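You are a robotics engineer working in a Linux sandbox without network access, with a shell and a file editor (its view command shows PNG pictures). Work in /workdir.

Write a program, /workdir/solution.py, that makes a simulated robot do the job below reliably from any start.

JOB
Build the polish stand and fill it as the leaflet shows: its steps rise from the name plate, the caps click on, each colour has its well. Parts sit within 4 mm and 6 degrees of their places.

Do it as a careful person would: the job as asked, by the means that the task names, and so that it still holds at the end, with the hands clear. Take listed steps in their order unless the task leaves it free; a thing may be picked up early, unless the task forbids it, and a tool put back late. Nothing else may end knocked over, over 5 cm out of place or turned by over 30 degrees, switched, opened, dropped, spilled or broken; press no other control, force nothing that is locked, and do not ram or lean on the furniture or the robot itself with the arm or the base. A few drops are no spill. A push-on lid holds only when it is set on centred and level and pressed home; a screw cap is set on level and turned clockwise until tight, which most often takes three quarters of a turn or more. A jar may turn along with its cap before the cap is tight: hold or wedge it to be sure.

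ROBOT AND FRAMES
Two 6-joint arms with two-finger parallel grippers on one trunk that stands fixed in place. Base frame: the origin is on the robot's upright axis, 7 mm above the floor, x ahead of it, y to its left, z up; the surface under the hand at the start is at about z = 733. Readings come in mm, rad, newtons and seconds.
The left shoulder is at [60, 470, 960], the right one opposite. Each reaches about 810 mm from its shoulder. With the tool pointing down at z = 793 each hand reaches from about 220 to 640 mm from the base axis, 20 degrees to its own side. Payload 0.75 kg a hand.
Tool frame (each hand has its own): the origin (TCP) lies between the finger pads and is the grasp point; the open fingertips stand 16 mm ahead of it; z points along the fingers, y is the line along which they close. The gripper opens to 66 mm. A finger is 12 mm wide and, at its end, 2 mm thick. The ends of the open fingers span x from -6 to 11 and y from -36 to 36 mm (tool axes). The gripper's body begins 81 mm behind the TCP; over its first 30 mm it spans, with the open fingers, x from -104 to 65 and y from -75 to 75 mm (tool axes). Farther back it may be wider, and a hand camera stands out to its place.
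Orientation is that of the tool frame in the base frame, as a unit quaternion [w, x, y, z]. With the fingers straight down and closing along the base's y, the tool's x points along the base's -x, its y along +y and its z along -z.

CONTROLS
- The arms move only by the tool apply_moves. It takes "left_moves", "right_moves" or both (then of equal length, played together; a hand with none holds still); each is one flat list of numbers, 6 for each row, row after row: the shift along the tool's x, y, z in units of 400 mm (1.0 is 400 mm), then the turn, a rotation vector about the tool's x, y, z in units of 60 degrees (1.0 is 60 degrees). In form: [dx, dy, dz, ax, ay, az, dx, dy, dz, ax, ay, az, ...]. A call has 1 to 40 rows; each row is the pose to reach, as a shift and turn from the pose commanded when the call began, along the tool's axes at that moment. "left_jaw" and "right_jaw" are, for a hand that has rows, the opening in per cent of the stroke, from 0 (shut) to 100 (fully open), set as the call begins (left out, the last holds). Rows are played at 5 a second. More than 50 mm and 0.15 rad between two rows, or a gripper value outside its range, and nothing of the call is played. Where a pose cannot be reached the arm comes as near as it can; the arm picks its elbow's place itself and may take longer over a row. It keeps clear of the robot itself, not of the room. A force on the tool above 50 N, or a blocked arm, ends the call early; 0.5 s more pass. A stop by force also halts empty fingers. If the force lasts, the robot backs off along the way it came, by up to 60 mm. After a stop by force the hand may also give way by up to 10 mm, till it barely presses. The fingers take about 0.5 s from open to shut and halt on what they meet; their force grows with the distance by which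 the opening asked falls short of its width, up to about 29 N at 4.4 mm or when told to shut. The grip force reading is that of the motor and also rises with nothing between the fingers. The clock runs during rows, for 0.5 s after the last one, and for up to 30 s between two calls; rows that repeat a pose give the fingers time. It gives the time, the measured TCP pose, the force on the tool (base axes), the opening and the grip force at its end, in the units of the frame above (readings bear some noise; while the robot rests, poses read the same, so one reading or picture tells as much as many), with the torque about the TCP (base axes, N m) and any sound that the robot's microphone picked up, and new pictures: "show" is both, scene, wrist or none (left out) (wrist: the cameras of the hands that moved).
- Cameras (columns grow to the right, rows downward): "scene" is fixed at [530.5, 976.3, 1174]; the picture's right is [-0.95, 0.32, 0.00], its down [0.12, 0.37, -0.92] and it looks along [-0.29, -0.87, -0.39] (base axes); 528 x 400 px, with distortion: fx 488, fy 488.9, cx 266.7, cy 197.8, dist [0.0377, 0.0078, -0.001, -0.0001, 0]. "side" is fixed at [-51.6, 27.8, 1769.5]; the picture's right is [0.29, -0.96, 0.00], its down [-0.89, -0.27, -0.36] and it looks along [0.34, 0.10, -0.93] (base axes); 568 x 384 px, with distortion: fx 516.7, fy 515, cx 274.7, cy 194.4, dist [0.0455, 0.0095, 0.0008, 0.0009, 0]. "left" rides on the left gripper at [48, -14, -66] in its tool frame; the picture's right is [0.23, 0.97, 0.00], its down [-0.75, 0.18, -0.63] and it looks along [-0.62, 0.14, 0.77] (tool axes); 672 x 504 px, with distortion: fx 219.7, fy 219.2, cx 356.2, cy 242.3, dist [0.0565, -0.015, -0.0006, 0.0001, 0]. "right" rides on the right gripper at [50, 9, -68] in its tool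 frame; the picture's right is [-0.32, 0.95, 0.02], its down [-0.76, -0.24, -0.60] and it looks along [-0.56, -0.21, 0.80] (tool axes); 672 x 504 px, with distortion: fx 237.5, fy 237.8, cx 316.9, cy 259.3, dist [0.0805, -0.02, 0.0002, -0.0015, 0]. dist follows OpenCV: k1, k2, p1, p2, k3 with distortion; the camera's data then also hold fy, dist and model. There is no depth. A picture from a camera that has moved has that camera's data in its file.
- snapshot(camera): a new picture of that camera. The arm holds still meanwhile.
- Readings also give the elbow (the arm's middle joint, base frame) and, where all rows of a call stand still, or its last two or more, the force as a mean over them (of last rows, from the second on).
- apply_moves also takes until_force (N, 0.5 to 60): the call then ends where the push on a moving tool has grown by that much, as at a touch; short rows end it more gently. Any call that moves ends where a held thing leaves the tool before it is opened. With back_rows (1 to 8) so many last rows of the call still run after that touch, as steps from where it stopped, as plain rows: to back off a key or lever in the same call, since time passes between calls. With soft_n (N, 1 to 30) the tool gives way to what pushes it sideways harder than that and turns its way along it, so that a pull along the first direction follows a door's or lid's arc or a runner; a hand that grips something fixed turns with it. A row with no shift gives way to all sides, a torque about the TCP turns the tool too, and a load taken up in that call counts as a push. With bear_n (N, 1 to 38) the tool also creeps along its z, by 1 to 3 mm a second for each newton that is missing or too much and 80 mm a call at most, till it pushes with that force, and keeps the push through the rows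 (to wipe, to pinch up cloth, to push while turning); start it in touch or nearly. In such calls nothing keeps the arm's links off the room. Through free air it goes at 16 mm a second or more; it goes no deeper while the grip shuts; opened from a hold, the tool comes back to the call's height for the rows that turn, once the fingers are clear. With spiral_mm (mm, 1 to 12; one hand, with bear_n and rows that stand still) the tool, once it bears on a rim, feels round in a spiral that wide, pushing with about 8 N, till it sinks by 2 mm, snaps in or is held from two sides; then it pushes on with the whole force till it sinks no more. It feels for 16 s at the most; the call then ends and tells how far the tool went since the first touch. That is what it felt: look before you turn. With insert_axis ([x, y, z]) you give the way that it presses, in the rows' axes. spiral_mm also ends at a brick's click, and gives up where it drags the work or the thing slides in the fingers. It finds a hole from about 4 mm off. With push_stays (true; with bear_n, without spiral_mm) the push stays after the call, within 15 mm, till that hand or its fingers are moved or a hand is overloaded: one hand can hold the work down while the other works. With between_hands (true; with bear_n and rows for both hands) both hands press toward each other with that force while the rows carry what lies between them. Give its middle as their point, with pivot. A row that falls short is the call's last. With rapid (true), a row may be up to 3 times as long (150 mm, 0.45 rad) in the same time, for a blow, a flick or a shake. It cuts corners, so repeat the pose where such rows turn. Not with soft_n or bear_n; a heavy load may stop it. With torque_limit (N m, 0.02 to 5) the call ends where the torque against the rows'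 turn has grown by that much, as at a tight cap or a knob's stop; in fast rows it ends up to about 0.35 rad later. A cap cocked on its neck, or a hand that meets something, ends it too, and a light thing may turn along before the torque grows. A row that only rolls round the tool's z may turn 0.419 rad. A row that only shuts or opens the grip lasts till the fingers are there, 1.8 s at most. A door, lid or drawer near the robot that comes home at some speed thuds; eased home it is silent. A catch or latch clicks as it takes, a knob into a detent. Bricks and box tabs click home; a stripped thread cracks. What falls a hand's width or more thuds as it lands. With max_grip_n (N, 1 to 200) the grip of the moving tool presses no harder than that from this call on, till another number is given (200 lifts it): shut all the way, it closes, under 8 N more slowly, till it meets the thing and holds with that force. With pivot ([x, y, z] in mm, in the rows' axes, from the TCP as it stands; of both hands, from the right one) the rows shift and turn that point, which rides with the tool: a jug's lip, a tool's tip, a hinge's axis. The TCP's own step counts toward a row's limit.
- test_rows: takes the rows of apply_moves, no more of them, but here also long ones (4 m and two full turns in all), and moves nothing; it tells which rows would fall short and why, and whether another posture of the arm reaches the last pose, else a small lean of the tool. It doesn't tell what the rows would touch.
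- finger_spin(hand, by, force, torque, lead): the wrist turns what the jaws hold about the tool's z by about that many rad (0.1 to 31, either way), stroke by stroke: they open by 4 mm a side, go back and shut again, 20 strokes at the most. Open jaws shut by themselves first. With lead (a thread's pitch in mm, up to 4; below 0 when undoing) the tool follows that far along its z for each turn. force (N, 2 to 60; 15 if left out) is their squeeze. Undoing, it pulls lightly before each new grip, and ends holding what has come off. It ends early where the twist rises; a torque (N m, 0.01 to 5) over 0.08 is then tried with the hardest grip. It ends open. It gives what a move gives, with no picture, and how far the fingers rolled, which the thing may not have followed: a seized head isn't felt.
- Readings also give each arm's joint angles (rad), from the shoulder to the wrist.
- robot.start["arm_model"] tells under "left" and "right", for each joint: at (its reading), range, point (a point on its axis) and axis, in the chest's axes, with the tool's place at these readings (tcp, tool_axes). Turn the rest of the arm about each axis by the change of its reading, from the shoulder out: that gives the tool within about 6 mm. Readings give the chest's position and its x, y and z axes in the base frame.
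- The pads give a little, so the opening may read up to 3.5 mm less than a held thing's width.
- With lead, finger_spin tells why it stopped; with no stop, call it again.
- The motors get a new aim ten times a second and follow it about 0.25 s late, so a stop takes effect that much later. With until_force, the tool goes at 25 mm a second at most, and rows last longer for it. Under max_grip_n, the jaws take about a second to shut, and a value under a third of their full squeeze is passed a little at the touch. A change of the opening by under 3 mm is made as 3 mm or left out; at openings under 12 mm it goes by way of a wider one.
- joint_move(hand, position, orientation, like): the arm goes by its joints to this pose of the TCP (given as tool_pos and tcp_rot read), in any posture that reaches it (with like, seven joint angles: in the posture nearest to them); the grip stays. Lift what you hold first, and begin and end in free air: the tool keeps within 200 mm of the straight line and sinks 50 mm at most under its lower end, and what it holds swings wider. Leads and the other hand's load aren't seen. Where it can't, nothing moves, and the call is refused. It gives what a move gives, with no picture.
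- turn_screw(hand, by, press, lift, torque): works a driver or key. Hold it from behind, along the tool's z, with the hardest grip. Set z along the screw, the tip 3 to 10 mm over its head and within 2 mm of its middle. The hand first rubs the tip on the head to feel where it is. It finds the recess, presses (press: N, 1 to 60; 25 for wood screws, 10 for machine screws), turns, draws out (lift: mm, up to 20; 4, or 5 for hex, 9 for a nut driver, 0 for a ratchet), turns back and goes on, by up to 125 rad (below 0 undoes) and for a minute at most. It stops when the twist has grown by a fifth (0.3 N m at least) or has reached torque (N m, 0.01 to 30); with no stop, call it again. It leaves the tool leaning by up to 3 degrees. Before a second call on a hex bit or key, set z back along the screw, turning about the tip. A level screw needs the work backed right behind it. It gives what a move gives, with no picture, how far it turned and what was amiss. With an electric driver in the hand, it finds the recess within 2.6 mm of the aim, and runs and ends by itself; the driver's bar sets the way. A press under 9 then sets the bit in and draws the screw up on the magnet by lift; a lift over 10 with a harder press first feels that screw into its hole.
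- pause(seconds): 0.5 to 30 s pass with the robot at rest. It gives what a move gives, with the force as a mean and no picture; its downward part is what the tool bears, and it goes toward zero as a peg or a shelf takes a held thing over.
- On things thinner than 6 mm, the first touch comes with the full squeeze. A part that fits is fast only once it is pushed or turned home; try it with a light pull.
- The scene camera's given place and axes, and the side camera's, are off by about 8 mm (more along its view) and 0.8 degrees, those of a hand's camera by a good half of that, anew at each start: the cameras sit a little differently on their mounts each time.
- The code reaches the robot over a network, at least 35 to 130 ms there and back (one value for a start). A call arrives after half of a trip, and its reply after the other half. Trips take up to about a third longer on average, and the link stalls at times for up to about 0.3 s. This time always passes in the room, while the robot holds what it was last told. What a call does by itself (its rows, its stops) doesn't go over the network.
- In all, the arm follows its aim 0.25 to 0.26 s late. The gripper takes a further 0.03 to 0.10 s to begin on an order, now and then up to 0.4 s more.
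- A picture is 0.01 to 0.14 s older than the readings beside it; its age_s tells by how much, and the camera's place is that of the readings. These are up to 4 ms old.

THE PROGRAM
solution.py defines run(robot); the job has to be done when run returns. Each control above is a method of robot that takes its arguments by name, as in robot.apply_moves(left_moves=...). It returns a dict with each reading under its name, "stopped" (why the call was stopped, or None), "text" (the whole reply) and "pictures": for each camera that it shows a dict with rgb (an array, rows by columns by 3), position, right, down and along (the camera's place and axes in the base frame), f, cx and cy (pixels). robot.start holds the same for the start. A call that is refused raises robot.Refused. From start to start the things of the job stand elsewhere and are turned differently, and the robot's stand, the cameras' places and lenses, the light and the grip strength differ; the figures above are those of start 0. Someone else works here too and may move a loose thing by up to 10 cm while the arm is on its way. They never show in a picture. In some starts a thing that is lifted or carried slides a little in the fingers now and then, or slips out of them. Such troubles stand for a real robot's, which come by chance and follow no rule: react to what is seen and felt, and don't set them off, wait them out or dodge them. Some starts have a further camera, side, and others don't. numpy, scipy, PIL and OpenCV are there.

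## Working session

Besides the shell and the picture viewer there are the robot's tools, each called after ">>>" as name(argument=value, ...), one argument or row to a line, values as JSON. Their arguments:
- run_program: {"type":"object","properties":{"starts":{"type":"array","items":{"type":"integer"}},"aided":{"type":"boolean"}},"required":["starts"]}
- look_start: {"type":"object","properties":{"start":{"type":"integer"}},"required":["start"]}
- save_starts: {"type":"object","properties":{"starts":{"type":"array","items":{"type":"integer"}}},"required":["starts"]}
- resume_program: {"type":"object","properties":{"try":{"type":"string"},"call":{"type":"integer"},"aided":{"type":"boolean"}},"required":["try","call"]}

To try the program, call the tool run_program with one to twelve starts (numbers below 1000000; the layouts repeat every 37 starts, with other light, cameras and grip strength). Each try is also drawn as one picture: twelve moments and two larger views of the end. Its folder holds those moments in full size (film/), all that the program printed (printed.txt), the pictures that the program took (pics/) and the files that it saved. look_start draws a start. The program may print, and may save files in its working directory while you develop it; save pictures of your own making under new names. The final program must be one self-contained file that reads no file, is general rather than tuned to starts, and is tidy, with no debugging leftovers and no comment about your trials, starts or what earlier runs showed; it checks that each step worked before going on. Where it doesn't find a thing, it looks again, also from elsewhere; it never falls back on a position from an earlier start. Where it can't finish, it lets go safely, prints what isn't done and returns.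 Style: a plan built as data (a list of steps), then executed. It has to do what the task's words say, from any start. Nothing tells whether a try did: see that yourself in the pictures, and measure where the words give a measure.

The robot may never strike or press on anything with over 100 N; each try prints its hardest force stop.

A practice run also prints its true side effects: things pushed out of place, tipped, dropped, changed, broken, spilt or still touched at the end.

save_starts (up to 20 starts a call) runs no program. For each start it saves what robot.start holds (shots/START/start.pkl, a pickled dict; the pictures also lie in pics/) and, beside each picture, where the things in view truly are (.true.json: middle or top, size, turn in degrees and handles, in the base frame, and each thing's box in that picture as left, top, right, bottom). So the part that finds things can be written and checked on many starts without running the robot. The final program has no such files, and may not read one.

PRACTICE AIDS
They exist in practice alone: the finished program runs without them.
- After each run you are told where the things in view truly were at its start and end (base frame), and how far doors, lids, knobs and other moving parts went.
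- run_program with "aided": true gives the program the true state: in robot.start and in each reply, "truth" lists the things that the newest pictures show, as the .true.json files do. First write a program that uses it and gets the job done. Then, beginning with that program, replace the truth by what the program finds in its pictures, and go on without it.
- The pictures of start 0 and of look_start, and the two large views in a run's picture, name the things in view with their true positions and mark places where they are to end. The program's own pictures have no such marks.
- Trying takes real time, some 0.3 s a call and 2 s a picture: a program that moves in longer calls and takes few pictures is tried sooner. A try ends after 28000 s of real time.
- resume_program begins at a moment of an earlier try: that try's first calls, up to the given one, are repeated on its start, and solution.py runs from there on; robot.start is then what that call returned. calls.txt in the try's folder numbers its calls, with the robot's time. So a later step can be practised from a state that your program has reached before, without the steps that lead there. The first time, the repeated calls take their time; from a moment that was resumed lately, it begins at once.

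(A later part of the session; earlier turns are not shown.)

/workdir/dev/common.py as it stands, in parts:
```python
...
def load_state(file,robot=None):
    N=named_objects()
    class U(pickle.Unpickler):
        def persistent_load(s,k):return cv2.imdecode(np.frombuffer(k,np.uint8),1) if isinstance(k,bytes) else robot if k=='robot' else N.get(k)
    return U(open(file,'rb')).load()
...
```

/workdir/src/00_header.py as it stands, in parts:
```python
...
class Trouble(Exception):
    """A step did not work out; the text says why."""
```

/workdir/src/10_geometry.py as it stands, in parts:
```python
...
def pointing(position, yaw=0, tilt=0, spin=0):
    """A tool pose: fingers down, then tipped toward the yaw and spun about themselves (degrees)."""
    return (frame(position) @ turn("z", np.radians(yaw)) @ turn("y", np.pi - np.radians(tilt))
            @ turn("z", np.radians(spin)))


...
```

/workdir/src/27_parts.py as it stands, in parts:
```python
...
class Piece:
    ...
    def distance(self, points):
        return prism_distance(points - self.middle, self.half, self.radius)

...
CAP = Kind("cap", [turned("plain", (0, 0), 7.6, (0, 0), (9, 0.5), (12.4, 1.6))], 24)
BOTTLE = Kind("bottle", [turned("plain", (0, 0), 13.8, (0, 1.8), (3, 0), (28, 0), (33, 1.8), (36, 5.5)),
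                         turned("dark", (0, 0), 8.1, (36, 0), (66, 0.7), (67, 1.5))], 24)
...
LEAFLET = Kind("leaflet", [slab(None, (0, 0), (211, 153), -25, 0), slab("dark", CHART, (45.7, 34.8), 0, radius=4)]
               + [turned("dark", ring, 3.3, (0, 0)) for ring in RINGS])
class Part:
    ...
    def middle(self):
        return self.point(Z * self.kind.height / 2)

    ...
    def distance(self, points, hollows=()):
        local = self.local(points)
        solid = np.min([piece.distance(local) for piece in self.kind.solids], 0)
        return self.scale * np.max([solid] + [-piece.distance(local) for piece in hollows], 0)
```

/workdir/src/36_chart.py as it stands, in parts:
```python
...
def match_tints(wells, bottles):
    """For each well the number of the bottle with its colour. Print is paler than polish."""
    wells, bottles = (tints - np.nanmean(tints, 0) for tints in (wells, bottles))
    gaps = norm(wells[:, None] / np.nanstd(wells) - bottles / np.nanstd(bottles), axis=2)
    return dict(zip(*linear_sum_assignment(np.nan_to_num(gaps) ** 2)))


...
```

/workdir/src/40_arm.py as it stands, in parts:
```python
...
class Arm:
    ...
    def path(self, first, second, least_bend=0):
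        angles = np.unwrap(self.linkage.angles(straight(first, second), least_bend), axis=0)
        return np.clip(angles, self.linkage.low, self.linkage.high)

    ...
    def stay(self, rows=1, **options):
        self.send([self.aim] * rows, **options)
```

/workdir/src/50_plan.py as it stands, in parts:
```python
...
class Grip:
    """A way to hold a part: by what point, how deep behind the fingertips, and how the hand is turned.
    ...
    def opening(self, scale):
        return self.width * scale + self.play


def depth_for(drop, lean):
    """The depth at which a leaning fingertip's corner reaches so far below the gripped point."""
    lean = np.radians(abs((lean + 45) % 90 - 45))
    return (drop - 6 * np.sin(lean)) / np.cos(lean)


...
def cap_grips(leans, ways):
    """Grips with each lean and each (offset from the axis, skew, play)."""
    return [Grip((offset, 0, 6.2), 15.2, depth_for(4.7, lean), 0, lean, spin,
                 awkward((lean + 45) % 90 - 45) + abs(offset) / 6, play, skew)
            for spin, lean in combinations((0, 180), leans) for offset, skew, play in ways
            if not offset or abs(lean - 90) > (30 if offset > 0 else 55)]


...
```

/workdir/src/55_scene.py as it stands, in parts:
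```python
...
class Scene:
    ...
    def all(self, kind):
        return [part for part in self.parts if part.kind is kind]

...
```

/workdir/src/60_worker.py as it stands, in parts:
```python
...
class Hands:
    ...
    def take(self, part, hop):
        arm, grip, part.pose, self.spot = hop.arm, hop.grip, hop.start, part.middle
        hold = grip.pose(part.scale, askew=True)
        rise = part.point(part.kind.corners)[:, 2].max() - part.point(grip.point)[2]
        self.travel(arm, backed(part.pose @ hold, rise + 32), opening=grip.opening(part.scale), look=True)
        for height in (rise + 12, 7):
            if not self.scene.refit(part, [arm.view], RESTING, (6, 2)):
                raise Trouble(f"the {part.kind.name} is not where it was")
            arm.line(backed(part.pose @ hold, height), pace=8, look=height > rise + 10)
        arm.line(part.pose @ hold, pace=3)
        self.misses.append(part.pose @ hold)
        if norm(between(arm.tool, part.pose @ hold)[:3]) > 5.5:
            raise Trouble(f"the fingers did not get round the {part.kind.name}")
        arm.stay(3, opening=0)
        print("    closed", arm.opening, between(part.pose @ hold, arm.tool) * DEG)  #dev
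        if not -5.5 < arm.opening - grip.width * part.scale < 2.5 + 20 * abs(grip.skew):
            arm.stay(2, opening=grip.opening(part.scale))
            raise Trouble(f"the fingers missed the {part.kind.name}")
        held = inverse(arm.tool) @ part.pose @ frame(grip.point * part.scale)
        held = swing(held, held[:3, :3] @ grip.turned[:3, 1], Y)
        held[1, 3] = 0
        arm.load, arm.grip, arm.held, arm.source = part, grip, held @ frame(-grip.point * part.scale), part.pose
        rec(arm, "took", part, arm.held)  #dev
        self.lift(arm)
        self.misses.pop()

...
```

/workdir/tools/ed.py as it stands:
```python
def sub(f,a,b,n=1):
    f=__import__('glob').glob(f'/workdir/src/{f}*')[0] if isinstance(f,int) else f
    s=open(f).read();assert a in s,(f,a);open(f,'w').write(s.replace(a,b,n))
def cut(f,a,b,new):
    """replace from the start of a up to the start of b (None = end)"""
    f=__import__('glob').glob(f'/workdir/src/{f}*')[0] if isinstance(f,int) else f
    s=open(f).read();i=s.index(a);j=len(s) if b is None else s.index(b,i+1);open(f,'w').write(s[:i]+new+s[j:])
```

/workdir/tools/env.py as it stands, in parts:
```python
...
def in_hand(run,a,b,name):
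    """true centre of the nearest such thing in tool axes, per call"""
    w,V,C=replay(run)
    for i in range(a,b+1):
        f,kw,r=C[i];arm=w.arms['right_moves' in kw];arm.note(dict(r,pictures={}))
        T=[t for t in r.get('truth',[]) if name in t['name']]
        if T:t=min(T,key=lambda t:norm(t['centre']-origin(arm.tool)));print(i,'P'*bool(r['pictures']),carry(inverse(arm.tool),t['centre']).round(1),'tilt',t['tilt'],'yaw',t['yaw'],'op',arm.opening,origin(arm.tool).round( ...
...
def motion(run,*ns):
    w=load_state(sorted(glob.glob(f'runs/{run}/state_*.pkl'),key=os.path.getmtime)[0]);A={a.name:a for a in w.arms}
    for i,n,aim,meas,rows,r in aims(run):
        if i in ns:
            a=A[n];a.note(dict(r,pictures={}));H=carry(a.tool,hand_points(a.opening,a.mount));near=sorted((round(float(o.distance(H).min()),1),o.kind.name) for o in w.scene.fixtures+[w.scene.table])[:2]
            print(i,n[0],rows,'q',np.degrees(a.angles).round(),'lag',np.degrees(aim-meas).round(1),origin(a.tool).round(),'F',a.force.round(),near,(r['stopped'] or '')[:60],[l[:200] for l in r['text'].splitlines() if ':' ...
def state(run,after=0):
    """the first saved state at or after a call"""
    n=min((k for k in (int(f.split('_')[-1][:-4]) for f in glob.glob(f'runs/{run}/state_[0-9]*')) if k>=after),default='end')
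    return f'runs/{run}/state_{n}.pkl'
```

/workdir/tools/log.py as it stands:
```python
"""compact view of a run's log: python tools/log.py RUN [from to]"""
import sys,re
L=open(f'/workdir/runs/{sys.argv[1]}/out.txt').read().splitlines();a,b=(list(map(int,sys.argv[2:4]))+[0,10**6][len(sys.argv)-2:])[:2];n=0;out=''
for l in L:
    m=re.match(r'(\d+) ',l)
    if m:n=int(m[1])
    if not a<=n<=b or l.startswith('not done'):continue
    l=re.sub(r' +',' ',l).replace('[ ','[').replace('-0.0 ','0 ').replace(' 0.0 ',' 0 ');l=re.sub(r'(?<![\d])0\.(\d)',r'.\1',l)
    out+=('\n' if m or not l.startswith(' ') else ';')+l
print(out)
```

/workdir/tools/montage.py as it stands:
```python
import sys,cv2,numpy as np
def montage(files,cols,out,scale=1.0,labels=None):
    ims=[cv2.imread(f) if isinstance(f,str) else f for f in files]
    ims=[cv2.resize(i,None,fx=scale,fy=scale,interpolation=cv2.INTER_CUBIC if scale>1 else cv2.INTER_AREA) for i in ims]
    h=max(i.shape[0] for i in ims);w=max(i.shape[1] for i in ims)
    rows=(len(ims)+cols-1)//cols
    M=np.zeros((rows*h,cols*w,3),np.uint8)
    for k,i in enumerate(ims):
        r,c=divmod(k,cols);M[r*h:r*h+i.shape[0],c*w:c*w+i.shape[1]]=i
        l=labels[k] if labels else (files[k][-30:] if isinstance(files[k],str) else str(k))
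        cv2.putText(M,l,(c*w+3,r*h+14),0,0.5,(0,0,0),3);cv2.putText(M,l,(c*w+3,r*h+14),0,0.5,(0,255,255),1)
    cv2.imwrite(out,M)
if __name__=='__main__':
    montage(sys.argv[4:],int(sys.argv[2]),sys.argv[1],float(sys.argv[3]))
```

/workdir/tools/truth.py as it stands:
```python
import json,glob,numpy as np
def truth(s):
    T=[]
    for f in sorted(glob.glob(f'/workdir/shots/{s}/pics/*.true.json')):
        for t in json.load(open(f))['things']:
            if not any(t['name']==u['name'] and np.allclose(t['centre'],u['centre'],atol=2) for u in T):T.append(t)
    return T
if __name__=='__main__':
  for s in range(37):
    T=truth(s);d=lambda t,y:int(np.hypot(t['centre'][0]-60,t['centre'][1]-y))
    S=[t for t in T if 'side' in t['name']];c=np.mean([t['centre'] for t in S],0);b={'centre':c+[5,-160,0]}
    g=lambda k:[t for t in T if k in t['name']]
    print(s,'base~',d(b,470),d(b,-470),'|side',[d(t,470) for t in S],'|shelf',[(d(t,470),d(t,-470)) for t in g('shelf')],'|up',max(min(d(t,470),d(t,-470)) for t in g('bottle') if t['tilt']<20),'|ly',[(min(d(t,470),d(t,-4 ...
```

```bash
cd /workdir && cat src/34_find.py; sed -n 25,46p src/25_shapes.py
```

```text
# ---------------------------------------------------------------- finding parts

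FREE = (8, 8, 8, 0.2, 0.2, 0.2)
TUMBLED = (4, 4, 4, 0.02, 0.02, 0.3)
MAP_PITCH = 4
MAP = grid(np.arange(150, 900, MAP_PITCH), np.arange(-640, 900, MAP_PITCH), [0])[:, :, 0]


def vote(views, look, points):
    """From -1 to 1: how well the views agree that points have a look. Near views count more."""
    total, weight = 0, 0.1
    for view in views:
        shown = view.shows(look, view.project(points))
        shown = shown * np.minimum(300 / norm(points - view.eye, axis=-1), 1) ** 2
        total, weight = total + shown, weight + abs(shown)
    return total / weight


def brightness(views, points, normal=Z):
    """Log brightness at a grid of points, each view taken against its own mean."""
    total, weight = 0, 0.1
    for view in views:
        level = np.log(view.colours(points).sum(2) + 30)
        level -= np.log(view.rgb[::8, ::8].sum(2) + 30).mean()
        steep = np.isfinite(level) * (unit(view.eye - points) @ normal) ** 4
        total, weight = total + np.nan_to_num(level) * steep, weight + steep
    return total / weight


def pattern_places(picture, pieces, count, yaws=np.radians(np.arange(-90, 90, 5))):
    """The level poses on the MAP at which pieces stand out best from their surroundings."""
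    cells = int(norm(pieces[0].half[:2]) + 16) // MAP_PITCH
    patch = grid(*[np.arange(-cells, cells + 1) * MAP_PITCH] * 2, [0])[:, :, 0]
    scores = []
    for yaw in yaws:
        kernel = 0
        for piece in pieces:
            gap = piece.distance(patch @ turn("z", yaw)[:3, :3] + Z * piece.middle[2])
            inside, around = gap <= 0, (gap > 0) & (gap < 12)
            kernel += (inside / inside.sum() - around / around.sum()) * (-1 if piece.look == "dark" else 1)
        scores.append(cv2.filter2D(picture.astype(np.float32), -1, kernel, borderType=cv2.BORDER_CONSTANT))
    best, which = np.max(scores, 0), np.argmax(scores, 0)
    peaks = sorted(zip(*np.nonzero(best == maximum_filter(best, 15))), key=lambda cell: -best[cell])
    return [(best[cell], frame(MAP[cell]) @ turn("z", yaws[which[cell]])) for cell in peaks[:count]]


def crossings(starts, ways, other_starts, other_ways):
    """Where pairs of rays come closest, how close, and the sine of the angle between them."""
    normal = np.cross(ways, other_ways)
    square = np.maximum(dot(normal, normal), 1e-9)
    span = other_starts - starts
    first = starts + ways * (dot(np.cross(span, other_ways), normal) / square)[..., None]
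    second = other_starts + other_ways * (dot(np.cross(span, ways), normal) / square)[..., None]
    return (first + second) / 2, norm(first - second, axis=-1), np.sqrt(square)


def blob_rays(view, look):
    depth = cv2.distanceTransform(view.mask(look), cv2.DIST_L2, 3)
    core = (depth > 1.2) & (depth > 0.7 * cv2.dilate(depth, np.ones((13, 13))))
    _, _, sizes, centres = cv2.connectedComponentsWithStats(core.astype(np.uint8))
    rays = view.rays(centres[np.argsort(-sizes[:, cv2.CC_STAT_AREA])])[1:]
    return rays[rays[:, 2] < -0.15][:60]


def spots(views, look, low, high):
    """Middles of small things of a look between two heights, the best attested first."""
    rays = [blob_rays(view, look) for view in views]
    points = [np.zeros((0, 3))]
    for k, view in enumerate(views):
        for other, other_rays in zip(views[:k], rays):
            point, miss, sine = crossings(view.eye, rays[k][:, None], other.eye, other_rays[None])
            inside = ((point > MAP[0, 0] + Z * low) & (point < MAP[-1, -1] + Z * high)).all(-1)
            points.append(point[inside & (miss < 3) & (sine > 0.15)])
    points = np.concatenate(points)
    points = points[vote(views, look, points) > 0]
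    tree = cKDTree(points)
    left, found = np.ones(len(points), bool), []
    for k in np.argsort(-tree.query_ball_point(points, 3, return_length=True)):
        if left[k]:
            found.append(points[tree.query_ball_point(points[k], 4)].mean(0))
            left[tree.query_ball_point(found[-1], 11)] = False
    return found


def well_seen(part):
    return part.seen > min(1.5 * part.kind.extent, 200)


def best_first(parts):
    return sorted(parts, key=lambda part: -part.support * part.seen / (part.seen + part.kind.extent / 2))


def best_fit(guesses, views, others, play=FREE, reach=7):
    """Fit every guess roughly, and then the best of them closely."""
    near = nearest_views(views, guesses[0].middle, 10)
    best = best_first(fit(guess, near[:6], play, (reach,), others=others) for guess in guesses)[0]
    return fit(best, near, play, (reach / 2, 2), others=others)


def apart(point, others, gap=3):
    return all(other.distance(point) > gap for other in others)


def borne(part, mat, known, slack):
    """Whether a part could rest where it is: on the table, on the mat or on the stand."""
    corners = part.point(part.kind.corners)
    feet = corners[corners[:, 2] < part.lowest + 4] - 3 * Z
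    return -9 < part.lowest - mat.lowest < slack or any(
        other.distance(feet).min() < 3 for other in known if other.kind in (BASE, SHELF))


def find_base(views):
    places = []
    for height in range(740, 790, 10):
        picture = brightness(views, MAP + Z * height)
        places += [(score, raised(pose, height - BASE.height))
                   for score, pose in pattern_places(picture, BASE.pieces[1:], 2)]
    for _, pose in sorted(places, key=lambda place: -place[0]):
        base = fit(Part(BASE, pose), nearest_views(views, origin(pose), 16), FREE, (12, 6, 3, 2), growth=0.03)
        if base.backing[1:].min() > 0.4:
            return base
    return None


def find_leaflet(calibration, floor):
    """The sloping plane that holds most features, slid along itself till the chart is in its place."""
    points, miss, sine = crossings(*calibration.rays())
    points = points[(miss < 1) & (sine > 0.15) & (points[:, 2] > floor + 25) & (abs(points[:, 0] - 700) < 300)]
    trios = np.random.default_rng(0).choice(points, (500, 3))
    normals = unit(np.cross(trios[:, 1] - trios[:, 0], trios[:, 2] - trios[:, 0]))
    on = abs(normals @ points.T - dot(normals, trios[:, 0])[:, None]) < 2
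    points = points[on[np.argmax(on.sum(1) * (abs(abs(normals[:, 2]) - 0.5) < 0.3))]]
    normal = np.linalg.eigh(np.cov(points.T))[1][:, 0]
    normal *= np.sign(normal[2])
    plane = frame(points.mean(0), np.roll(upright_axes(normal), -1, 1))
    plane = plane @ frame(Y * ((floor - plane[2, 3]) / plane[2, 1] + 158))
    strip = grid(np.arange(-300, 500, 2), CHART[1] + np.arange(-30, 31, 5), [0])[:, :, 0]
    level = np.quantile(brightness(nearest_views(calibration.views, origin(plane), 12), carry(plane, strip),
                                   normal), 0.9, axis=1)
    score = np.convolve(level, np.repeat([1 / 12, -1 / 45, 1 / 12], [6, 45, 6]), "valid")
    guess = Part(LEAFLET, plane @ frame(X * (strip[28 + score.argmax(), 0, 0] - CHART[0])))
    chart = guess.pose @ frame(np.r_[CHART, 0])
    leaflet = fit(guess, nearest_views(calibration.views, origin(chart)), (5, 5, 0.5, 0, 0, 0), axes=chart)
    return leaflet if leaflet.backing[1] > 0.4 else None


def with_walls_found(basin, views):
    """Move each wall of a basin to where its rim shows best."""
    for way in np.array([(0, -1), (-1, 0), (1, 0), (0, 1)]):
        rim = basin.kind.pieces[1]
        kinds = [basin_kind(rim.middle[:2] + way * step, rim.half[:2] + abs(way) * step) for step in range(-24, 25, 6)]
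        basin = best_first(fit(Part(kind, basin.pose, basin.scale), views, (4, 4, 2, 0, 0, 0.005), (8, 3), growth=0.01)
                           for kind in kinds)[0]
    return basin


def find_basins(views, mat, known):
    rim = BASIN.pieces[1]
    band = [slab(look, (0, 0), rim.half[:2] + width, 0, radius=rim.radius + width)
            for look, width in (("light", 5), ("dark", -7))]
    picture = vote(views, "edge", MAP + Z * (mat.lowest + rim.middle[2]))
    guesses = [Part(BASIN, raised(pose, mat.lowest)) for way in mat.pose[:3, :2].T
               for _, pose in pattern_places(picture, band, 12, [heading(way)])]
    fits = [fit(guess, views, (8, 8, 3, 0, 0, 0.05), (16, 8, 4, 2), growth=0.01)
            for guess in guesses if apart(guess.middle, known + [mat], 130)]
    fits = [with_walls_found(basin, views) for basin in best_first(fits)[:2]]
    return [basin for basin in best_first(fits) if basin.support > 0.45]


def find_shelves(views, mat, known):
    for height in mat.middle[2] + np.array([10, 25, 40]):
        picture = np.maximum(vote(views, "bamboo", MAP + Z * height), -0.6)
        for score, pose in pattern_places(picture, SHELF.pieces[:1], 8):
            guess = Part(SHELF, raised(pose, height - 12), mat.scale)
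            if score > 0.4 and apart(guess.middle, known):
                shelf = best_fit([guess], views, known, reach=12)
                if shelf.support > 0.5:
                    yield shelf


def find_sides(views, mat, known):
    floor = mat.lowest
    pegs = [peg for peg in spots(views, "copper", floor, floor + 145) if apart(peg, known)][:40]
    low_peg, high_peg = (SIDE.pieces[k].middle * mat.scale for k in (-3, -1))
    own = frame((low_peg + high_peg) / 2, upright_axes(high_peg - low_peg))
    for high in sorted(pegs, key=lambda peg: -peg[2]):
        for low in pegs:
            middle = (low + high) / 2
            if (abs(norm(high - low) - norm(high_peg - low_peg)) > 7 or vote(views, "copper", middle) < -0.5
                    or not (apart(high, known) and apart(low, known))):
                continue
            poses = frame(middle, upright_axes(high - low)) @ turn("x", np.arange(4) * np.pi / 2) @ inverse(own)
            guesses = [Part(SIDE, pose, mat.scale) for pose in poses]
            guesses = [guess for guess in guesses if -8 < guess.lowest - floor < 32 and guess.up[2] > -0.3]
            if guesses:
                side = best_fit(guesses, views, known)
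                if side.support > 0.45 and side.backing[-3:].min() > 0.3:
                    yield side


def hollowness(cap, views, others):
    """Above zero if the end that should be open shows a dark hole, below if it is plain, zero if unseen."""
    total, weight = 0, 0.02
    hole, rim = np.r_[[0 * Z], circle(1.6, 5)], circle(4.7, 12)
    points = cap.point(0.75 * hole[:, None] + np.r_[hole, rim])
    for view in nearest_views(views, cap.middle, 12):
        level = np.log(view.colours(points).sum(2) + 20)
        facing = (unit(cap.middle - view.eye) @ cap.up - 0.5) * (200 / norm(view.eye - cap.middle)) ** 2
        if facing > 0 and np.isfinite(level).all() and not hidden(points[0], view.eye, others).any():
            depth = np.quantile(level[:, len(hole):], 0.1, axis=1) - level[:, :len(hole)].min(1)
            total, weight = total + facing * (np.clip(depth.max(), 0, 0.5) - 0.2), weight + facing
    return total / weight


def stance_of(cap, views, others):
    """The cap standing, upside down or lying, whichever its outline and its hole bear out best."""
    def merit(guess):
        return guess.support + 0.5 * hollowness(guess, near, others) + 0.1 * abs(guess.up[2])

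    near = nearest_views(views, cap.middle, 8)
    standing = turn("x", np.array([0, np.pi]))
    lying = turn("z", np.arange(12) * np.pi / 6) @ turn("y", np.pi / 2)
    for turns in (np.r_[standing, lying[::2]], np.r_[standing, lying]):
        if cap.support < 0.65 or abs(cap.up[2]) < 0.9:
            cap = max([cap] + [fit(cap.at(pose), near, TUMBLED, (4, 2.5, 2), others=others)
                               for pose in frame(cap.middle) @ turns @ frame(-Z * CAP.height / 2)], key=merit)
    other_way = copy(cap)
    other_way.pose = cap.pose @ frame(Z * CAP.height * cap.scale) @ turn("x", np.pi)
    return max(cap, other_way, key=lambda guess: hollowness(guess, views, others))


def find_caps(views, mat, known):
    def standing_out(point):
        return (vote(views, "copper", point + circle(4, 8)).mean()
                - np.quantile(vote(views, "copper", point + circle(15)), 0.85))

    points = [point for point in spots(views, "copper", mat.lowest, mat.lowest + 135) if apart(point, known, 4)]
    guesses = [Part(CAP, frame(point - Z * CAP.height / 2), mat.scale)
               for point in sorted(points, key=standing_out, reverse=True)]
    guesses = [guess for guess in guesses if borne(guess, mat, known, 32)]
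    for cap in best_first(best_fit([guess], views, known, TUMBLED, 5) for guess in guesses[:12]):
        if cap.support > 0.2 and standing_out(cap.middle) > 0.1 and apart(cap.middle, known, 4.5):
            cap = stance_of(cap, views, known)
            if (cap.support + min(standing_out(cap.middle), 0.6) / 2 > 0.68
                    and apart(cap.middle, [part for part in known if part.kind is CAP], 6)):
                yield cap


def find_bottles(views, mat, known):
    floor = mat.lowest
    leans = np.radians(np.r_[[(0, 0)], combinations(np.arange(0, 360, 20), [55, 72, 90])])
    turns = turn("z", leans[:, 0]) @ turn("y", leans[:, 1]) @ frame(-BOTTLE.pieces[1].middle * mat.scale)
    axis = np.outer([15, 25, 41, 47, 56, 62], Z)
    for point in spots(views, "dark", floor + 5, floor + 185):
        guesses = [Part(BOTTLE, pose, mat.scale) for pose in frame(point) @ turns] if apart(point, known) else []
        guesses = [guess for guess in guesses if borne(guess, mat, known, 32 if guess.up[2] > 0.9 else 22)]
        if not guesses:
            continue
        dark = vote(views, "dark", np.array([guess.point(axis) for guess in guesses])) @ [-1, -1, 1, 1, 1, 1] / 6
        dark += [0.3 * (guess.up[2] > 0.9) for guess in guesses]
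        guesses = [guesses[k] for k in np.argsort(-dark)[:8] if dark[k] > max(dark.max() - 0.3, 0.1)]
        if guesses:
            bottle = best_fit(guesses, views, known)
            if bottle.support > 0.5 and bottle.backing[1] > 0.5:
                yield bottle


FINDERS = {BASIN: find_basins, SHELF: find_shelves, BOTTLE: find_bottles, SIDE: find_sides, CAP: find_caps}


def find_parts(kind, count, views, mat, known):
    """Up to so many parts of a kind that are not known yet."""
    known, found = list(known), []
    for part in FINDERS[kind](views, mat, known) if count > 0 else ():
        if well_seen(part) and apart(part.middle, known):
            known.append(part)
            found.append(part)
            if len(found) == count:
                break
    return found
        a, b, c, d, thick = (np.interp(z, cuts[:, 0], column) for column in cuts.T[1:])
        ring = np.array([(a, 0, z), (b, 0, z), (d, thick, z), (c, thick, z), (a, 0, z)])
        for start, end in zip(ring, ring[1:]):
            points.extend(np.linspace(start, end, int(norm(end - start) / (7 - z / 9)) + 2)[:-1])
    return np.array(points)


FINGER = finger_points()
PALM = np.r_[box_points((-25, 25), (-75, 75), (-98, -72), 14),
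             box_points((-104, -55), (-22, 22), (-135, -96), 17),
             box_points((-35, 35), (-35, 35), (-230, -130), 35)]
FOREARM = box_points((-30, 30), (-30, 30), (110, 270), 40)
FINGERTIPS = np.array([4.0, 0, 16])


def fingers(opening):
    return [(FINGER + Y * opening / 2) * [1, side, 1] for side in (1, -1)]


def hand_points(opening, mount):
    camera = carry(mount, box_points((-9, 9), (-9, 9), (-22, -2), 10))
    return np.concatenate(fingers(opening) + [PALM, camera])
```

```bash
cd /workdir && ./py - <<'E'
from ed import *
sub(50,'''    """Grips with each lean and each (offset from the axis, skew, play)."""
    return [Grip((offset, 0, 6.2), 15.2, depth_for(4.7, lean), 0, lean, spin,
''','''    """Grips with each lean and each (offset from the axis, skew, play). Slanting fingers reach past the axis."""
    return [Grip((offset + 2 * np.sin(np.radians(2 * lean)) ** 2, 0, 6.2), 15.2, depth_for(4.7, lean), 0, lean, spin,
''')
sub(34,'''    return all(other.distance(point) > gap for other in others)
''','''    """Whether a point is clear of things; well clear of the leaflet, whose drawings look like parts."""
    return all(other.distance(point) > gap + 12 * (other.kind is LEAFLET) for other in others)
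''')
from env import *
print(pointing((0,0,0),0,45,0)[:3,2],pointing((0,0,0),0,135,180)[:3,2])
w=load_state(state('023_start26',0))
print([(c.middle.round(),round(float(w.scene.leaflet.distance(c.middle)),1),round(c.support,2)) for c in w.scene.all(CAP)])
import re
n=0
for l in open('runs/023_start52/out.txt'):
    m=re.match(r'(\d+) ',l)
    if m:n=m[1];last=l[:70].strip()
    m=re.match(r' +stand \[(.*?)\]',l)
    if m:
        v=np.array(m[1].split(),float)
        if norm(v[:2])>3 or abs(v[5])>1.2:print(last,'|',l.strip())
E
```

```text
[ 0.71  0.   -0.71] [0.71 0.   0.71]
[(array([538., 420., 744.]), 249.4, np.float32(0.85)), (array([603., 340., 754.]), 148.0, np.float32(0.84)), (array([350., 368., 754.]), 362.9, np.float32(0.84)), (array([524., 299., 754.]), 176.6, np.float32(0.83)), (array([603., 126., 744.]), 67.6, np.float32(0.81)), (array([ 658., -133.,  772.]), 7.6, np.float32(0.6))]
147 HOP side [487.6 224.5 808.1] yaw 176.5 tilt 0.2 s 1.020 sup 0.71 n | stand [-3.2 14.1 -0.1  0.2  0.0 -2.2] 0.93 103
164 STEP find the parts cpu 54 | stand [-9.4 12.2 -0.8  0.0 -0.4 -6.5] 0.60 344
```

```bash
cd /workdir && python tools/log.py 023_start52 120 180 | cut -c1-900; ./py - <<'E'
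from env import *
motion('023_start52',*range(152,166))
in_hand('023_start52',152,164,'side')
E
```

```text
130 HOP bottle [360.1 -179.0 766.1] yaw 38.9 tilt 90.7 s 1.020 sup .80 n 441 2.1 r g[0 0 50] w16 t31>60 [359 -200 754]; refit bottle [-.9 .8 1.5 -.7 -.6 -.5] .63 118; refit bottle [.3 0 .1 -.4 -.3 .2] .59 116; closed 15.0 [-.6 .7 -.4 .3 .4 .0]; load [1.7 -.3 2.6 .1 2.9 .4] .58 40; let go [.3 .8 .4 .1 0 .2] seen [-1.7 2.5 -.4 0 -.8 -.7] .66 174
142 STEP read the chart cpu 53; chart 3 .81 [.9 0 -.9 0 0 .0]
147 STEP fit the right side cpu 53
147 HOP side [487.6 224.5 808.1] yaw 176.5 tilt .2 s 1.020 sup .71 n 748 2.3 l g[8 0 48] w8 t30>30 [471 -40 756]; refit side [-.1 -.2 -.3 -.1 -.1 -.1] .81 118; refit side [-.4 .1 -.2 -.1 .1 .1] .86 116; closed 6.9 [-.6 .7 -.8 -.2 0 .1]; lift [.2 -.3 13.9 0 -.3 -.2] [4.7 -1.7 -7.5]; load [1.3 -1.1 -2.3 .4 1.1 -.6] .82 99; stand [-.9 -.3 .3 -.1 0 .2] .92 88; load [-.3 -.3 -.2 .2 -.1 .0] .89 99; stand [.2 .1 0 0 0 -.1] .91 76; above [-1.7 -.5 10.5 .1 .2 .1]; in 4.4 [-2.7 .5 1.1 .5 .3 -.0] [-12.9 19.1 2.8]; let go [-1.6 -.1 .8 .2 .2 .0] seen [-1.0 1.9 -.7 .8 .6 .1] .61 218; stand [-3.2 14.1 -.1 .2 0 -2.2] .93 103
164 TROUBLE fit the right side: the side does not sit right
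164 STEP find the parts cpu 54; stand [-9.4 12.2 -.8 0 -.4 -6.5] .60 344; refit bottle [.1 -.3 .1 -.2 .2 .0] .80 60; refit bottle [.2 .3 .2 .1 -.2 1.5] .84 68; refit bottle [1.8 -.9 -.2 -.4 -.1 .3] .85 67; refit side [-.5 -.2 .2 -.1 .2 .0] .71 99; refit side [-.8 1.4 -.1 -.1 -.8 -2.1] .12 587; stand [-.4 -.8 .7 0 .2 .1] .52 638; refit cap [-.4 .1 0 0 0 .0] .78 12
152 l 4 q [-25.  58.  48. -13. 102. 156.] lag [ 0.1 -0.2 -0.4 -0.3  0.   0.4] [478. 226. 809.] F [ 3. -1.  4.] [(24.6, 'rack'), (47.0, 'table')]  ["left joints allow a turn about the tool's z of: [0.175, -5.76]"]
153 l 3 q [-25.  58.  48. -13. 101. 157.] lag [-0.1 -0.2 -0.6 -0.   0.1  0.1] [478. 226. 808.] F [ 4. -2.  5.] [(23.9, 'rack'), (46.3, 'table')]  ["left joints allow a turn about the tool's z of: [0.175, -5.76]"]
154 l 1 q [-25.  58.  48. -13. 101. 157.] lag [ 0.  -1.4 -0.5  0.   0.1 -0. ] [478. 226. 808.] F [ 6. -3. -1.] [(23.8, 'rack'), (46.3, 'table')]  ["left joints allow a turn about the tool's z of: [0.175, -5.76]"]
155 l 16 q [-25.  57.  48. -13. 103. 156.] lag [ 0.1 -2.2 -1.  -0.4  0.6 -0.3] [478. 225. 822.] F [ 5. -2. -8.] [(37.8, 'rack'), (60.2, 'table')]  ["left joints allow a turn about the tool's z of: [0.175, -5.76]"]
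156 l 4 q [-25.  56.  47. -13. 105. 156.] lag [ 0.2 -2.3 -0.7 -0.4  0.4 -0.2] [478. 226. 839.] F [ 1. -1. -7.] [(54.6, 'rack'), (77.0, 'table')]  ["left joints allow a turn about the tool's z of: [0.349, -5.76]"]
157 l 33 q [-57.  67.  24.  23.  72. -60.] lag [ 0.1 -1.2  0.2  0.6 -0.6 -0.3] [478. -44. 846.] F [-9. 13.  2.] [(59.3, 'base'), (84.5, 'table')]  ["left joints allow a turn about the tool's z of: [4.014, -1.92]"]
158 l 5 q [-57.  67.  28.  25.  69. -62.] lag [-0.1 -2.8  0.1  0.1 -0.4  0. ] [480. -40. 827.] F [ 17. -25.  -5.] [(40.3, 'base'), (65.5, 'table')]  ["left joints allow a turn about the tool's z of: [4.014, -1.92]"]
159 l 3 q [-57.  67.  28.  25.  69. -62.] lag [ 0.3 -0.9  0.3  0.2 -0.5  0.1] [480. -41. 821.] F [ 2. -4.  4.] [(33.7, 'base'), (58.9, 'table')]  ["left joints allow a turn about the tool's z of: [4.014, -1.92]"]
160 l 18 q [-57.  68.  28.  25.  68. -62.] lag [ 0.1 -1.   0.5  0.2 -0.4 -0.3] [479. -40. 811.] F [-13.  19.   3.] [(24.2, 'base'), (49.4, 'table')]  ["left joints allow a turn about the tool's z of: [4.014, -1.92]"]
161 l 3 q [-57.  68.  29.  25.  68. -63.] lag [-0.1 -1.8  0.1  0.2 -0.3 -0.2] [480. -40. 811.] F [ 14. -23.   1.] [(23.9, 'base'), (49.1, 'table')]  ["left joints allow a turn about the tool's z of: [4.014, -1.92]"]
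162 l 1 q [-57.  67.  29.  25.  67. -63.] lag [-0.  -1.2 -0.9  0.   0.4 -0. ] [480. -40. 811.] F [ 13. -22.   0.] [(23.9, 'base'), (49.1, 'table')]  ["left joints allow a turn about the tool's z of: [4.014, -1.92]"]
163 l 2 q [-57.  67.  28.  25.  68. -62.] lag [-0.  -1.1 -0.   0.2 -0.2 -0.3] [480. -41. 817.] F [-11.  19.   0.] [(29.6, 'base'), (54.8, 'table')]  ["left joints allow a turn about the tool's z of: [4.014, -1.92]"]
164 l 10 q [-58.  67.  23.  23.  83. -55.] lag [ 0.7 -0.5 -0.4 -0.1  0.3  0.3] [455. -18. 836.] F [-10.  16.   2.] [(46.8, 'base'), (72.0, 'table')]  ["left joints allow a turn about the tool's z of: [4.014, -2.094]"]
165 l 6 q [-59.  67.  23.  23.  92. -51.] lag [ 0.1 -0.9 -0.5  0.2  0.1  0.1] [434.   3. 840.] F [ 3. -6.  1.] [(50.4, 'base'), (75.6, 'table')]  ["left joints allow a turn about the tool's z of: [3.84, -2.094]"]
152  [ 8.1 -1.1 -5.1] tilt 0 yaw 87.0 op 20.5 [478.4 225.5 808.6] [ 2.9 -0.9  4.1]
153  [ 8.2 -0.9 -6.1] tilt 0 yaw 87.0 op 6.9 [477.8 225.7 807.9] [ 4.  -1.6  5.4]
154  [ 8.2 -0.9 -6.1] tilt 0 yaw 87.0 op 6.9 [477.8 225.7 807.9] [ 6.4 -2.7 -0.7]
155  [ 7.6 -1.2 -6.9] tilt 0 yaw 87.0 op 6.9 [478.  225.4 821.8] [ 4.7 -1.7 -7.5]
156  [ 7.6 -1.  -6. ] tilt 0 yaw 87.0 op 6.9 [478.3 225.6 838.6] [ 0.6 -0.7 -7.4]
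157 P [ 5.5  1.1 -5.1] tilt 1 yaw -94.0 op 6.9 [478.2 -43.6 846.2] [-8.7 12.7  1.7]
158 P [ 5.5  0.9 -5.2] tilt 1 yaw -93.0 op 6.9 [480.3 -40.3 827.3] [ 16.9 -24.8  -5. ]
159  [ 5.9  1.2 -5. ] tilt 1 yaw -93.0 op 6.9 [479.6 -40.7 820.7] [ 1.6 -4.5  3.6]
160  [ 5.1  1.7 -5. ] tilt 1 yaw -93.0 op 6.9 [478.8 -40.1 811.2] [-12.9  19.1   2.8]
161  [ 6.2  1.  -4.8] tilt 1 yaw -93.0 op 6.9 [479.7 -40.5 811. ] [ 13.7 -23.    0.7]
162  [ 6.1  1.  -4.8] tilt 1 yaw -93.0 op 6.9 [479.7 -40.5 810.9] [ 13.  -22.5   0.5]
163 P [ 9.7  2.9 -0.3] tilt 0 yaw -93.0 op 20.0 [480.4 -41.4 816.6] [-11.1  19.    0.4]
164 P [-0.8 -6.8 24. ] tilt 2 yaw -96.0 op 20.2 [454.9 -18.1 835.5] [-10.4  15.7   2.3]
```

```bash
cd /workdir && cat src/20_linkage.py src/40_arm.py; grep -n -A8 "^def backed" src/10_geometry.py
```

```text
# ---------------------------------------------------------------- arm kinematics

MOVING = [0, 1, 3, 4, 5, 6]
LIMIT_MARGIN = 0.04
SPARE_TRAVEL = np.array([0.03, 0, 0.03, 0.03, 0.03, 0.03])


class Linkage:
    """One arm's links. Angles: waist, shoulder, elbow, forearm roll, wrist pitch, tool roll."""

    def __init__(self, model, chest):
        points, axes = np.array(model["point"]), np.array(model["axis"])
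        mirror = np.sign(axes[0, 2])
        self.signs = np.array([mirror, 1, 1, mirror, 1, mirror])
        self.shoulder = points[1] + chest
        upper = points[3] - points[1]
        self.upper, self.fore = norm(upper), norm(points[5] - points[3])
        self.hand = norm(model["tcp"] - points[5])
        self.crook = np.arctan2(np.cross(Z, upper) @ axes[1], upper[2]) - model["at"][1]
        self.low, self.high = (np.array(model["range"])[MOVING] + (LIMIT_MARGIN, -LIMIT_MARGIN)).T
        self.low[2:5], self.high[3:5] = (self.crook + 0.2, -2.3, 0.15), (2.3, self.high[4] - 0.05)

    def links(self, angles):
        """The pose of the link behind each joint."""
        a = np.moveaxis(angles, -1, 0)
        waist = frame(self.shoulder) @ turn("z", a[0])
        upper = waist @ turn("y", a[1] + self.crook)
        fore = upper @ frame(self.upper * Z) @ turn("y", a[2] - self.crook)
        rolled = fore @ frame(self.fore * Z) @ turn("z", a[3])
        wrist = rolled @ turn("y", a[4])
        return waist, upper, fore, rolled, wrist, wrist @ frame(self.hand * Z) @ turn("z", a[5])

    def tool(self, angles):
        return self.links(angles)[-1]

    def rates(self, angles, point):
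        """Shift of a point on the hand and turn of the hand for each joint's radian (6 x 6)."""
        links = self.links(angles)
        axes = np.array([link[:3, k] for link, k in zip(links, (2, 1, 1, 2, 1, 2))])
        return np.c_[np.cross(axes, point - origin(np.array(links))), axes].T

    def angles(self, pose, least_bend=0):
        """Joint angles for tool poses; out of reach they are those of the outstretched arm."""
        wrist = origin(pose) - self.hand * pose[..., :3, 2] - self.shoulder
        cosine = (dot(wrist, wrist) - self.upper ** 2 - self.fore ** 2) / (2 * self.upper * self.fore)
        bend = np.arccos(np.clip(cosine, -1, np.cos(least_bend)))
        waist = heading(wrist)
        lean = (np.arctan2(norm(wrist[..., :2], axis=-1), wrist[..., 2])
                - np.arctan2(self.fore * np.sin(bend), self.upper + self.fore * np.cos(bend)))
        m = turn("y", -lean - bend) @ turn("z", -waist) @ pose
        return np.stack([waist, lean - self.crook, bend + self.crook,
                         np.arctan2(m[..., 1, 2], m[..., 0, 2]),
                         np.arccos(np.clip(m[..., 2, 2], -1, 1)),
                         np.arctan2(m[..., 2, 1], -m[..., 2, 0])], -1)

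    def slack(self, angles):
        """How far the tightest joint is from its limit (rad); below zero it is past it."""
        return (np.minimum(angles - self.low, self.high - angles) - SPARE_TRAVEL).min(-1)
# ---------------------------------------------------------------- moving an arm

STROKE = 66.0
ROW_SHIFT, ROW_TURN, MOST_ROWS, MOST_LAG = 45.0, 0.135, 40, 110.0
SAG = np.radians([0, 1.25, 0.45, 0, -0.05, 0])
FRICTION = np.radians([0.12, 0.9, 0.45, 0.15, 0.35, 0.2])
STIFFNESS = np.array([200, 250, 400, 40, 130, 20])
TURNING_ROUND = 0.001
STIR_SIZE, STIR_RATE = np.array([1 / 500, 0, 0, 0, 1 / 240, 0]), np.array([1.05, 0, 0, 0, 0.74, 0])


class Arm:
    """One arm. Poses given to it are true ones; `aim` holds the joint angles last commanded."""

    def __init__(self, robot, name):
        self.robot, self.name = robot, name
        self.linkage = Linkage(robot.start["arm_model"][name], np.array(robot.start["chest position"]))
        self.outward = np.sign(self.linkage.shoulder[1])
        self.errors = np.zeros(len(ERROR_SIZE))
        self.aim, self.astray, self.sounds = None, True, []
        self.white = np.ones(3, np.float32)
        self.load = self.grip = self.held = self.source = None
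        self.park = pointing((330, 470 * self.outward, 1060))
        self.note(robot.start)
        self.bracket = inverse(self.read) @ self.view.read

    def note(self, reply):
        quaternion = np.roll(reply[self.name + "_tcp_rot"], -1)
        self.read = frame(reply[self.name + "_tool_pos"], Rotation.from_quat(quaternion).as_matrix())
        self.angles = np.array(reply[self.name + "_joint angles"])[MOVING] * self.linkage.signs
        self.opening = reply[self.name + "_opening"]
        self.sounds += [(sound, origin(self.tool)) for sound in str(reply.get("heard", "")).split(",") if sound]
        self.force = np.array(reply[self.name + "_force"])  #dev
        if "heard" in reply and type(self.robot).__name__ == "Recorder": print("    HEARD", reply["heard"])  #dev
        if self.name in reply.get("pictures", {}):
            self.view = View(self, reply["pictures"][self.name])

    def true_angles(self, angles):
        return angles + self.errors[:6] + self.errors[6:12] * (angles - MID_POSTURE)

    def motor_angles(self, angles):
        return MID_POSTURE + (angles - self.errors[:6] - MID_POSTURE) / (1 + self.errors[6:12])

    def correction(self, angles):
        return self.linkage.tool(self.true_angles(angles)) @ inverse(self.linkage.tool(angles))

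    @property
    def tool(self):
        return self.correction(self.angles) @ self.read

    @property
    def mount(self):
        """The camera's pose in the tool's axes."""
        return self.bracket @ nudge(np.eye(4), self.errors[12:])

    @property
    def parked(self):
        return norm(origin(self.tool) - origin(self.park)) < 60

    def lead(self, angles, way):
        """How far the aim has to be ahead of joints that move this way (-1 to 1 for each)."""
        reach = norm((origin(self.linkage.links(angles)[3]) - self.linkage.shoulder)[..., :2], axis=-1)
        load = np.ones(np.shape(angles))
        load[..., 1] = reach / 520
        return FRICTION * (0.4 + 0.6 * load) * way - SAG * load

    def resting_aim(self):
        return np.clip(self.linkage.angles(self.read) + self.lead(self.angles, 0), self.linkage.low, self.linkage.high)

    def hold(self):
        """Command the arm to where it is; after a stop that is the only way to know its aim."""
        aim = self.resting_aim()
        pose = self.linkage.tool(aim)
        like = np.zeros(7)
        like[MOVING] = self.angles * self.linkage.signs
        self.note(self.robot.joint_move(
            hand=self.name, position=origin(pose).tolist(), like=like.tolist(),
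            orientation=np.roll(Rotation.from_matrix(pose[:3, :3]).as_quat(), 1).tolist()))
        self.aim, self.astray = aim, False

    def regain(self):
        """Hold the arm; where that is refused, get a little clear first."""
        try:
            self.hold()
        except self.robot.Refused:
            self.aim = self.linkage.angles(self.read)
            self.line(frame(30 * (Z + unit(origin(self.park) - origin(self.tool)))) @ self.tool, pace=8)
            self.hold()

    def send(self, aims, opening=None, look=False):
        """Play joint aims, one row each unless they lie too far apart for that."""
        aims = [self.aim] + list(np.clip(aims, self.linkage.low, self.linkage.high))
        k = 1
        while k < len(aims):
            step = between(*self.linkage.tool(np.array(aims[k - 1:k + 1])))
            if norm(step[:3]) > 49 or norm(step[3:]) > 0.147:
                aims.insert(k, (aims[k - 1] + aims[k]) / 2)
            else:
                k += 1
        options = {} if opening is None else {self.name + "_jaw": float(np.clip(100 * opening / STROKE, 0, 100))}
        for k in range(1, len(aims), MOST_ROWS):
            part = np.array(aims[k:k + MOST_ROWS])
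            steps = between(np.eye(4), inverse(self.linkage.tool(self.aim)) @ self.linkage.tool(part))
            options[self.name + "_moves"] = (steps / np.repeat([400, np.pi / 3], 3)).ravel().tolist()
            if look and k + MOST_ROWS >= len(aims):
                options["show"] = "wrist"
            reply = self.robot.apply_moves(**options)
            self.aim = part[-1]
            self.note(reply)
            lag = norm(origin(self.read) - origin(self.linkage.tool(self.aim)))
            if reply["stopped"] or "out of reach" in reply["text"] or lag > MOST_LAG:
                self.aim, self.astray = self.linkage.angles(self.read), True
                print("    ", [line for line in reply["text"].splitlines() if "out of reach" in line], lag)  #dev
                raise Trouble(f"the {self.name} arm {reply['stopped'] or 'fell short'}")

    def follow(self, path, pace=ROW_SHIFT, stir=0, **options):
        """Move along closely spaced true joint angles, at most `pace` mm in a row, easing out at the end.

        On the way the fingertips sway to all sides by `stir` mm.
        """
        poses = self.linkage.tool(path)
        steps = between(poses[:-1], poses[1:])
        cost = np.r_[0, np.cumsum(np.maximum(norm(steps[:, :3], axis=1) / pace,
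                                             norm(steps[:, 3:], axis=1) / ROW_TURN) + 1e-9)]
        ease = min(0.3, cost[-1] / 3)
        marks = np.r_[np.linspace(0, cost[-1] - ease, int(cost[-1] - ease) + 2), cost[-1]]
        path = np.array([np.interp(marks, cost, joint) for joint in self.motor_angles(path).T]).T
        path[:-2] += stir * STIR_SIZE * np.sin(np.outer(np.arange(len(path) - 2), STIR_RATE))
        trail, aims = path[0], []
        for angles in path[1:]:
            trail = np.clip(trail, angles - TURNING_ROUND, angles + TURNING_ROUND)
            aims.append(angles + self.lead(angles, (angles - trail) / TURNING_ROUND))
        self.send(aims + aims[-1:], **options)

    def path(self, first, second, least_bend=0):
        angles = np.unwrap(self.linkage.angles(straight(first, second), least_bend), axis=0)
        return np.clip(angles, self.linkage.low, self.linkage.high)

    def climb(self, pose, height):
        """The path up from a pose; rather than stretch, the arm draws in."""
        return self.path(pose, raised(pose, height), min(self.linkage.angles(pose)[2] - self.linkage.crook, 0.55))

    def line(self, pose, **options):
        self.follow(self.path(self.tool, pose), **options)

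    def sweep(self, pose, **options):
        """Move along a straight line, turning the hand as the joints would turn it."""
        start = self.tool
        turned = self.linkage.tool(np.linspace(*self.linkage.angles(np.array([start, pose])), 25))
        self.follow(self.linkage.angles(frame(np.linspace(origin(start), origin(pose), 25), turned[:, :3, :3])),
                    **options)

    def ease(self):
        """Take the strain off the joints, so that the hand stays put when it lets go."""
        self.send([self.resting_aim()])

    def push(self, pose, force):
        """Aim beyond a pose by as much as presses the fingertips straight down with a force."""
        angles = self.linkage.angles(pose)
        torque = -force * self.linkage.rates(angles, carry(pose, FINGERTIPS))[2] / 1000
        aim = self.motor_angles(angles) + self.lead(angles, np.tanh(torque)) + torque / STIFFNESS
        self.send(np.linspace(self.aim, aim, 4)[[1, 2, 3, 3]])

    def stay(self, rows=1, **options):
        self.send([self.aim] * rows, **options)
64:def backed(tool, distance):
65-    """A tool pose drawn back as steeply as the plane of its pads allows."""
66-    way = unit(Z - tool[..., :3, 1] * tool[..., 2, 1, None])
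67-    return frame(np.multiply.outer(distance, way)) @ tool
68-
69-
70-def heading(vector):
71-    return np.arctan2(vector[..., 1], vector[..., 0])
72-
```

```bash
cd /workdir && cat src/36_chart.py && ./py - <<'E'
from ed import *
sub(20,'''LIMIT_MARGIN = 0.04
''','''LIMIT_MARGIN, LEAST_BEND = 0.04, 0.2
''')
sub(20,'(self.crook + 0.2, -2.3, 0.15)','(self.crook + LEAST_BEND, -2.3, 0.15)')
sub(40,'''    def path(self, first, second, least_bend=0):
''','''    def path(self, first, second, least_bend=LEAST_BEND + 0.02):
        """Joint angles along a straight line; where that is out of reach, as near to it as can be."""
''')
sub(60,'''            arm.stay(2, opening=grip.opening(part.scale))
            raise Trouble(f"the fingers missed''','''            if arm.opening < 2:
                self.scene.parts.remove(part)
            arm.stay(2, opening=grip.opening(part.scale))
            raise Trouble(f"the fingers missed''')
from env import *
out=[]
for f in sorted(glob.glob('runs/02[013]_start*/state_end.pkl')):
    try:w=load_state(f)
    except Exception as e:print(f,e);continue
    B=w.scene.all(BOTTLE);T=np.array([b.tint for b in B])
    rec={}
    import scipy.optimize as so
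    def spy(c):rec['c']=np.array(c);return so.linear_sum_assignment(c)
    match_tints.__globals__['linear_sum_assignment']=spy
    match_tints(w.chart,T);c=rec['c'];r,k=so.linear_sum_assignment(c);best=c[r,k].sum();sec=[]
    for i,j in zip(r,k):
        d=c.copy();d[i,j]=1e6;sec.append(d[so.linear_sum_assignment(d)].sum())
    out.append('%s %.2f/%.2f n%d'%(f[5:-14].replace('_start',':'),best,min(sec)-best,np.isnan(w.chart[:,0]).sum()+np.isnan(T[:,0]).sum()))
print('; '.join(out))
E
```

```text
# ---------------------------------------------------------------- which colour goes where

def tint(views, points, others):
    """Redness, yellowness and lightness at those of some points that are in sight; else NaN."""
    samples = [np.zeros((0, 3))]
    for view in nearest_views(views, points.mean(0), 16):
        if sum(map(len, samples)) < 3 * len(points):
            colours = view.colours(points[None])[0]
            samples.append(colours[np.isfinite(colours[:, 0]) & ~hidden(points, view.eye, others, 1)])
    if sum(map(len, samples)) < 5:
        return np.full(3, np.nan)
    red, green, blue = np.log(np.concatenate(samples) + 8).T
    return np.median([red - green, green - blue, (red + green + blue) / 9], 1)


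def bottle_tint(views, bottle, others):
    """The colour of the shoulder and of the flank that faces each camera."""
    tints = []
    for view in nearest_views(views, bottle.middle):
        facing = turn("z", heading(bottle.local(view.eye)) + np.linspace(-1, 1, 7))
        points = carry(facing, [(13.8, 0, 26.5), (13.4, 0, 29), (12.5, 0, 31.5)]).reshape(-1, 3)
        tints.append(tint([view], bottle.point(points), others))
    tints = [found for found in tints if np.isfinite(found[0])]
    return np.median(tints, 0) if tints else np.full(3, np.nan)


def chart_tints(views, leaflet, others):
    """The chart's nine colours, row by row from the top and from the left."""
    return np.array([tint(views, leaflet.point(np.r_[ring, 0] + circle(5.5)), others) for ring in RINGS])


def match_tints(wells, bottles):
    """For each well the number of the bottle with its colour. Print is paler than polish."""
    wells, bottles = (tints - np.nanmean(tints, 0) for tints in (wells, bottles))
    gaps = norm(wells[:, None] / np.nanstd(wells) - bottles / np.nanstd(bottles), axis=2)
    return dict(zip(*linear_sum_assignment(np.nan_to_num(gaps) ** 2)))


def with_plate_found(base, views):
    """The base, turned round if the face at its -x is plainly without the coloured name plate."""
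    def face(ys):
        points = combinations([-BASE.pieces[0].half[0]], ys, (4, 7, 10))
        return tint([view for view in views if unit(base.local(view.eye) - points[0])[0] < -0.15],
                    base.point(points), [])

    contrast = face(np.linspace(-35, 35, 15)) - face((-70, -60, -50, 50, 60, 70))
    print("   plate", contrast * 100)  #dev
    return base.at(base.pose @ turn("z", np.pi * (norm(contrast[:2]) < 0.05)))
020:0 0.44/1.65 n0; 020:12 1.69/1.20 n0; 020:13 0.21/1.67 n0; 020:14 1.08/1.96 n0; 020:19 1.36/1.94 n0; 020:2 0.48/1.96 n0; 020:27 0.92/2.12 n0; 020:3 0.38/1.55 n0; 020:30 0.40/1.61 n0; 020:5 0.58/2.26 n0; 020:8 1.28/2.00 n0; 021:17 0.61/1.20 n0; 021:18 1.10/2.19 n0; 021:2 0.45/1.93 n0; 021:20 0.52/1.56 n0; 021:21 0.66/1.75 n0; 021:22 1.12/2.29 n0; 021:23 0.85/1.30 n0; 021:24 0.64/1.85 n0; 021:25 0.61/1.78 n0; 021:29 0.97/1.75 n0; 021:31 0.69/1.98 n0; 021:9 0.47/1.79 n0; 023:23 0.94/1.36 n0; 023:26 0.53/1.27 n1; 023:28 1.03/1.95 n0; 023:32 1.50/2.07 n0; 023:33 0.69/1.63 n0; 023:34 0.70/1.88 n0; 023:35 0.69/1.72 n0; 023:36 0.27/1.69 n0; 023:38 0.30/1.56 n0; 023:43 1.32/1.88 n0; 023:52 1.59/1.66 n0; 023:59 1.36/1.99 n0
```

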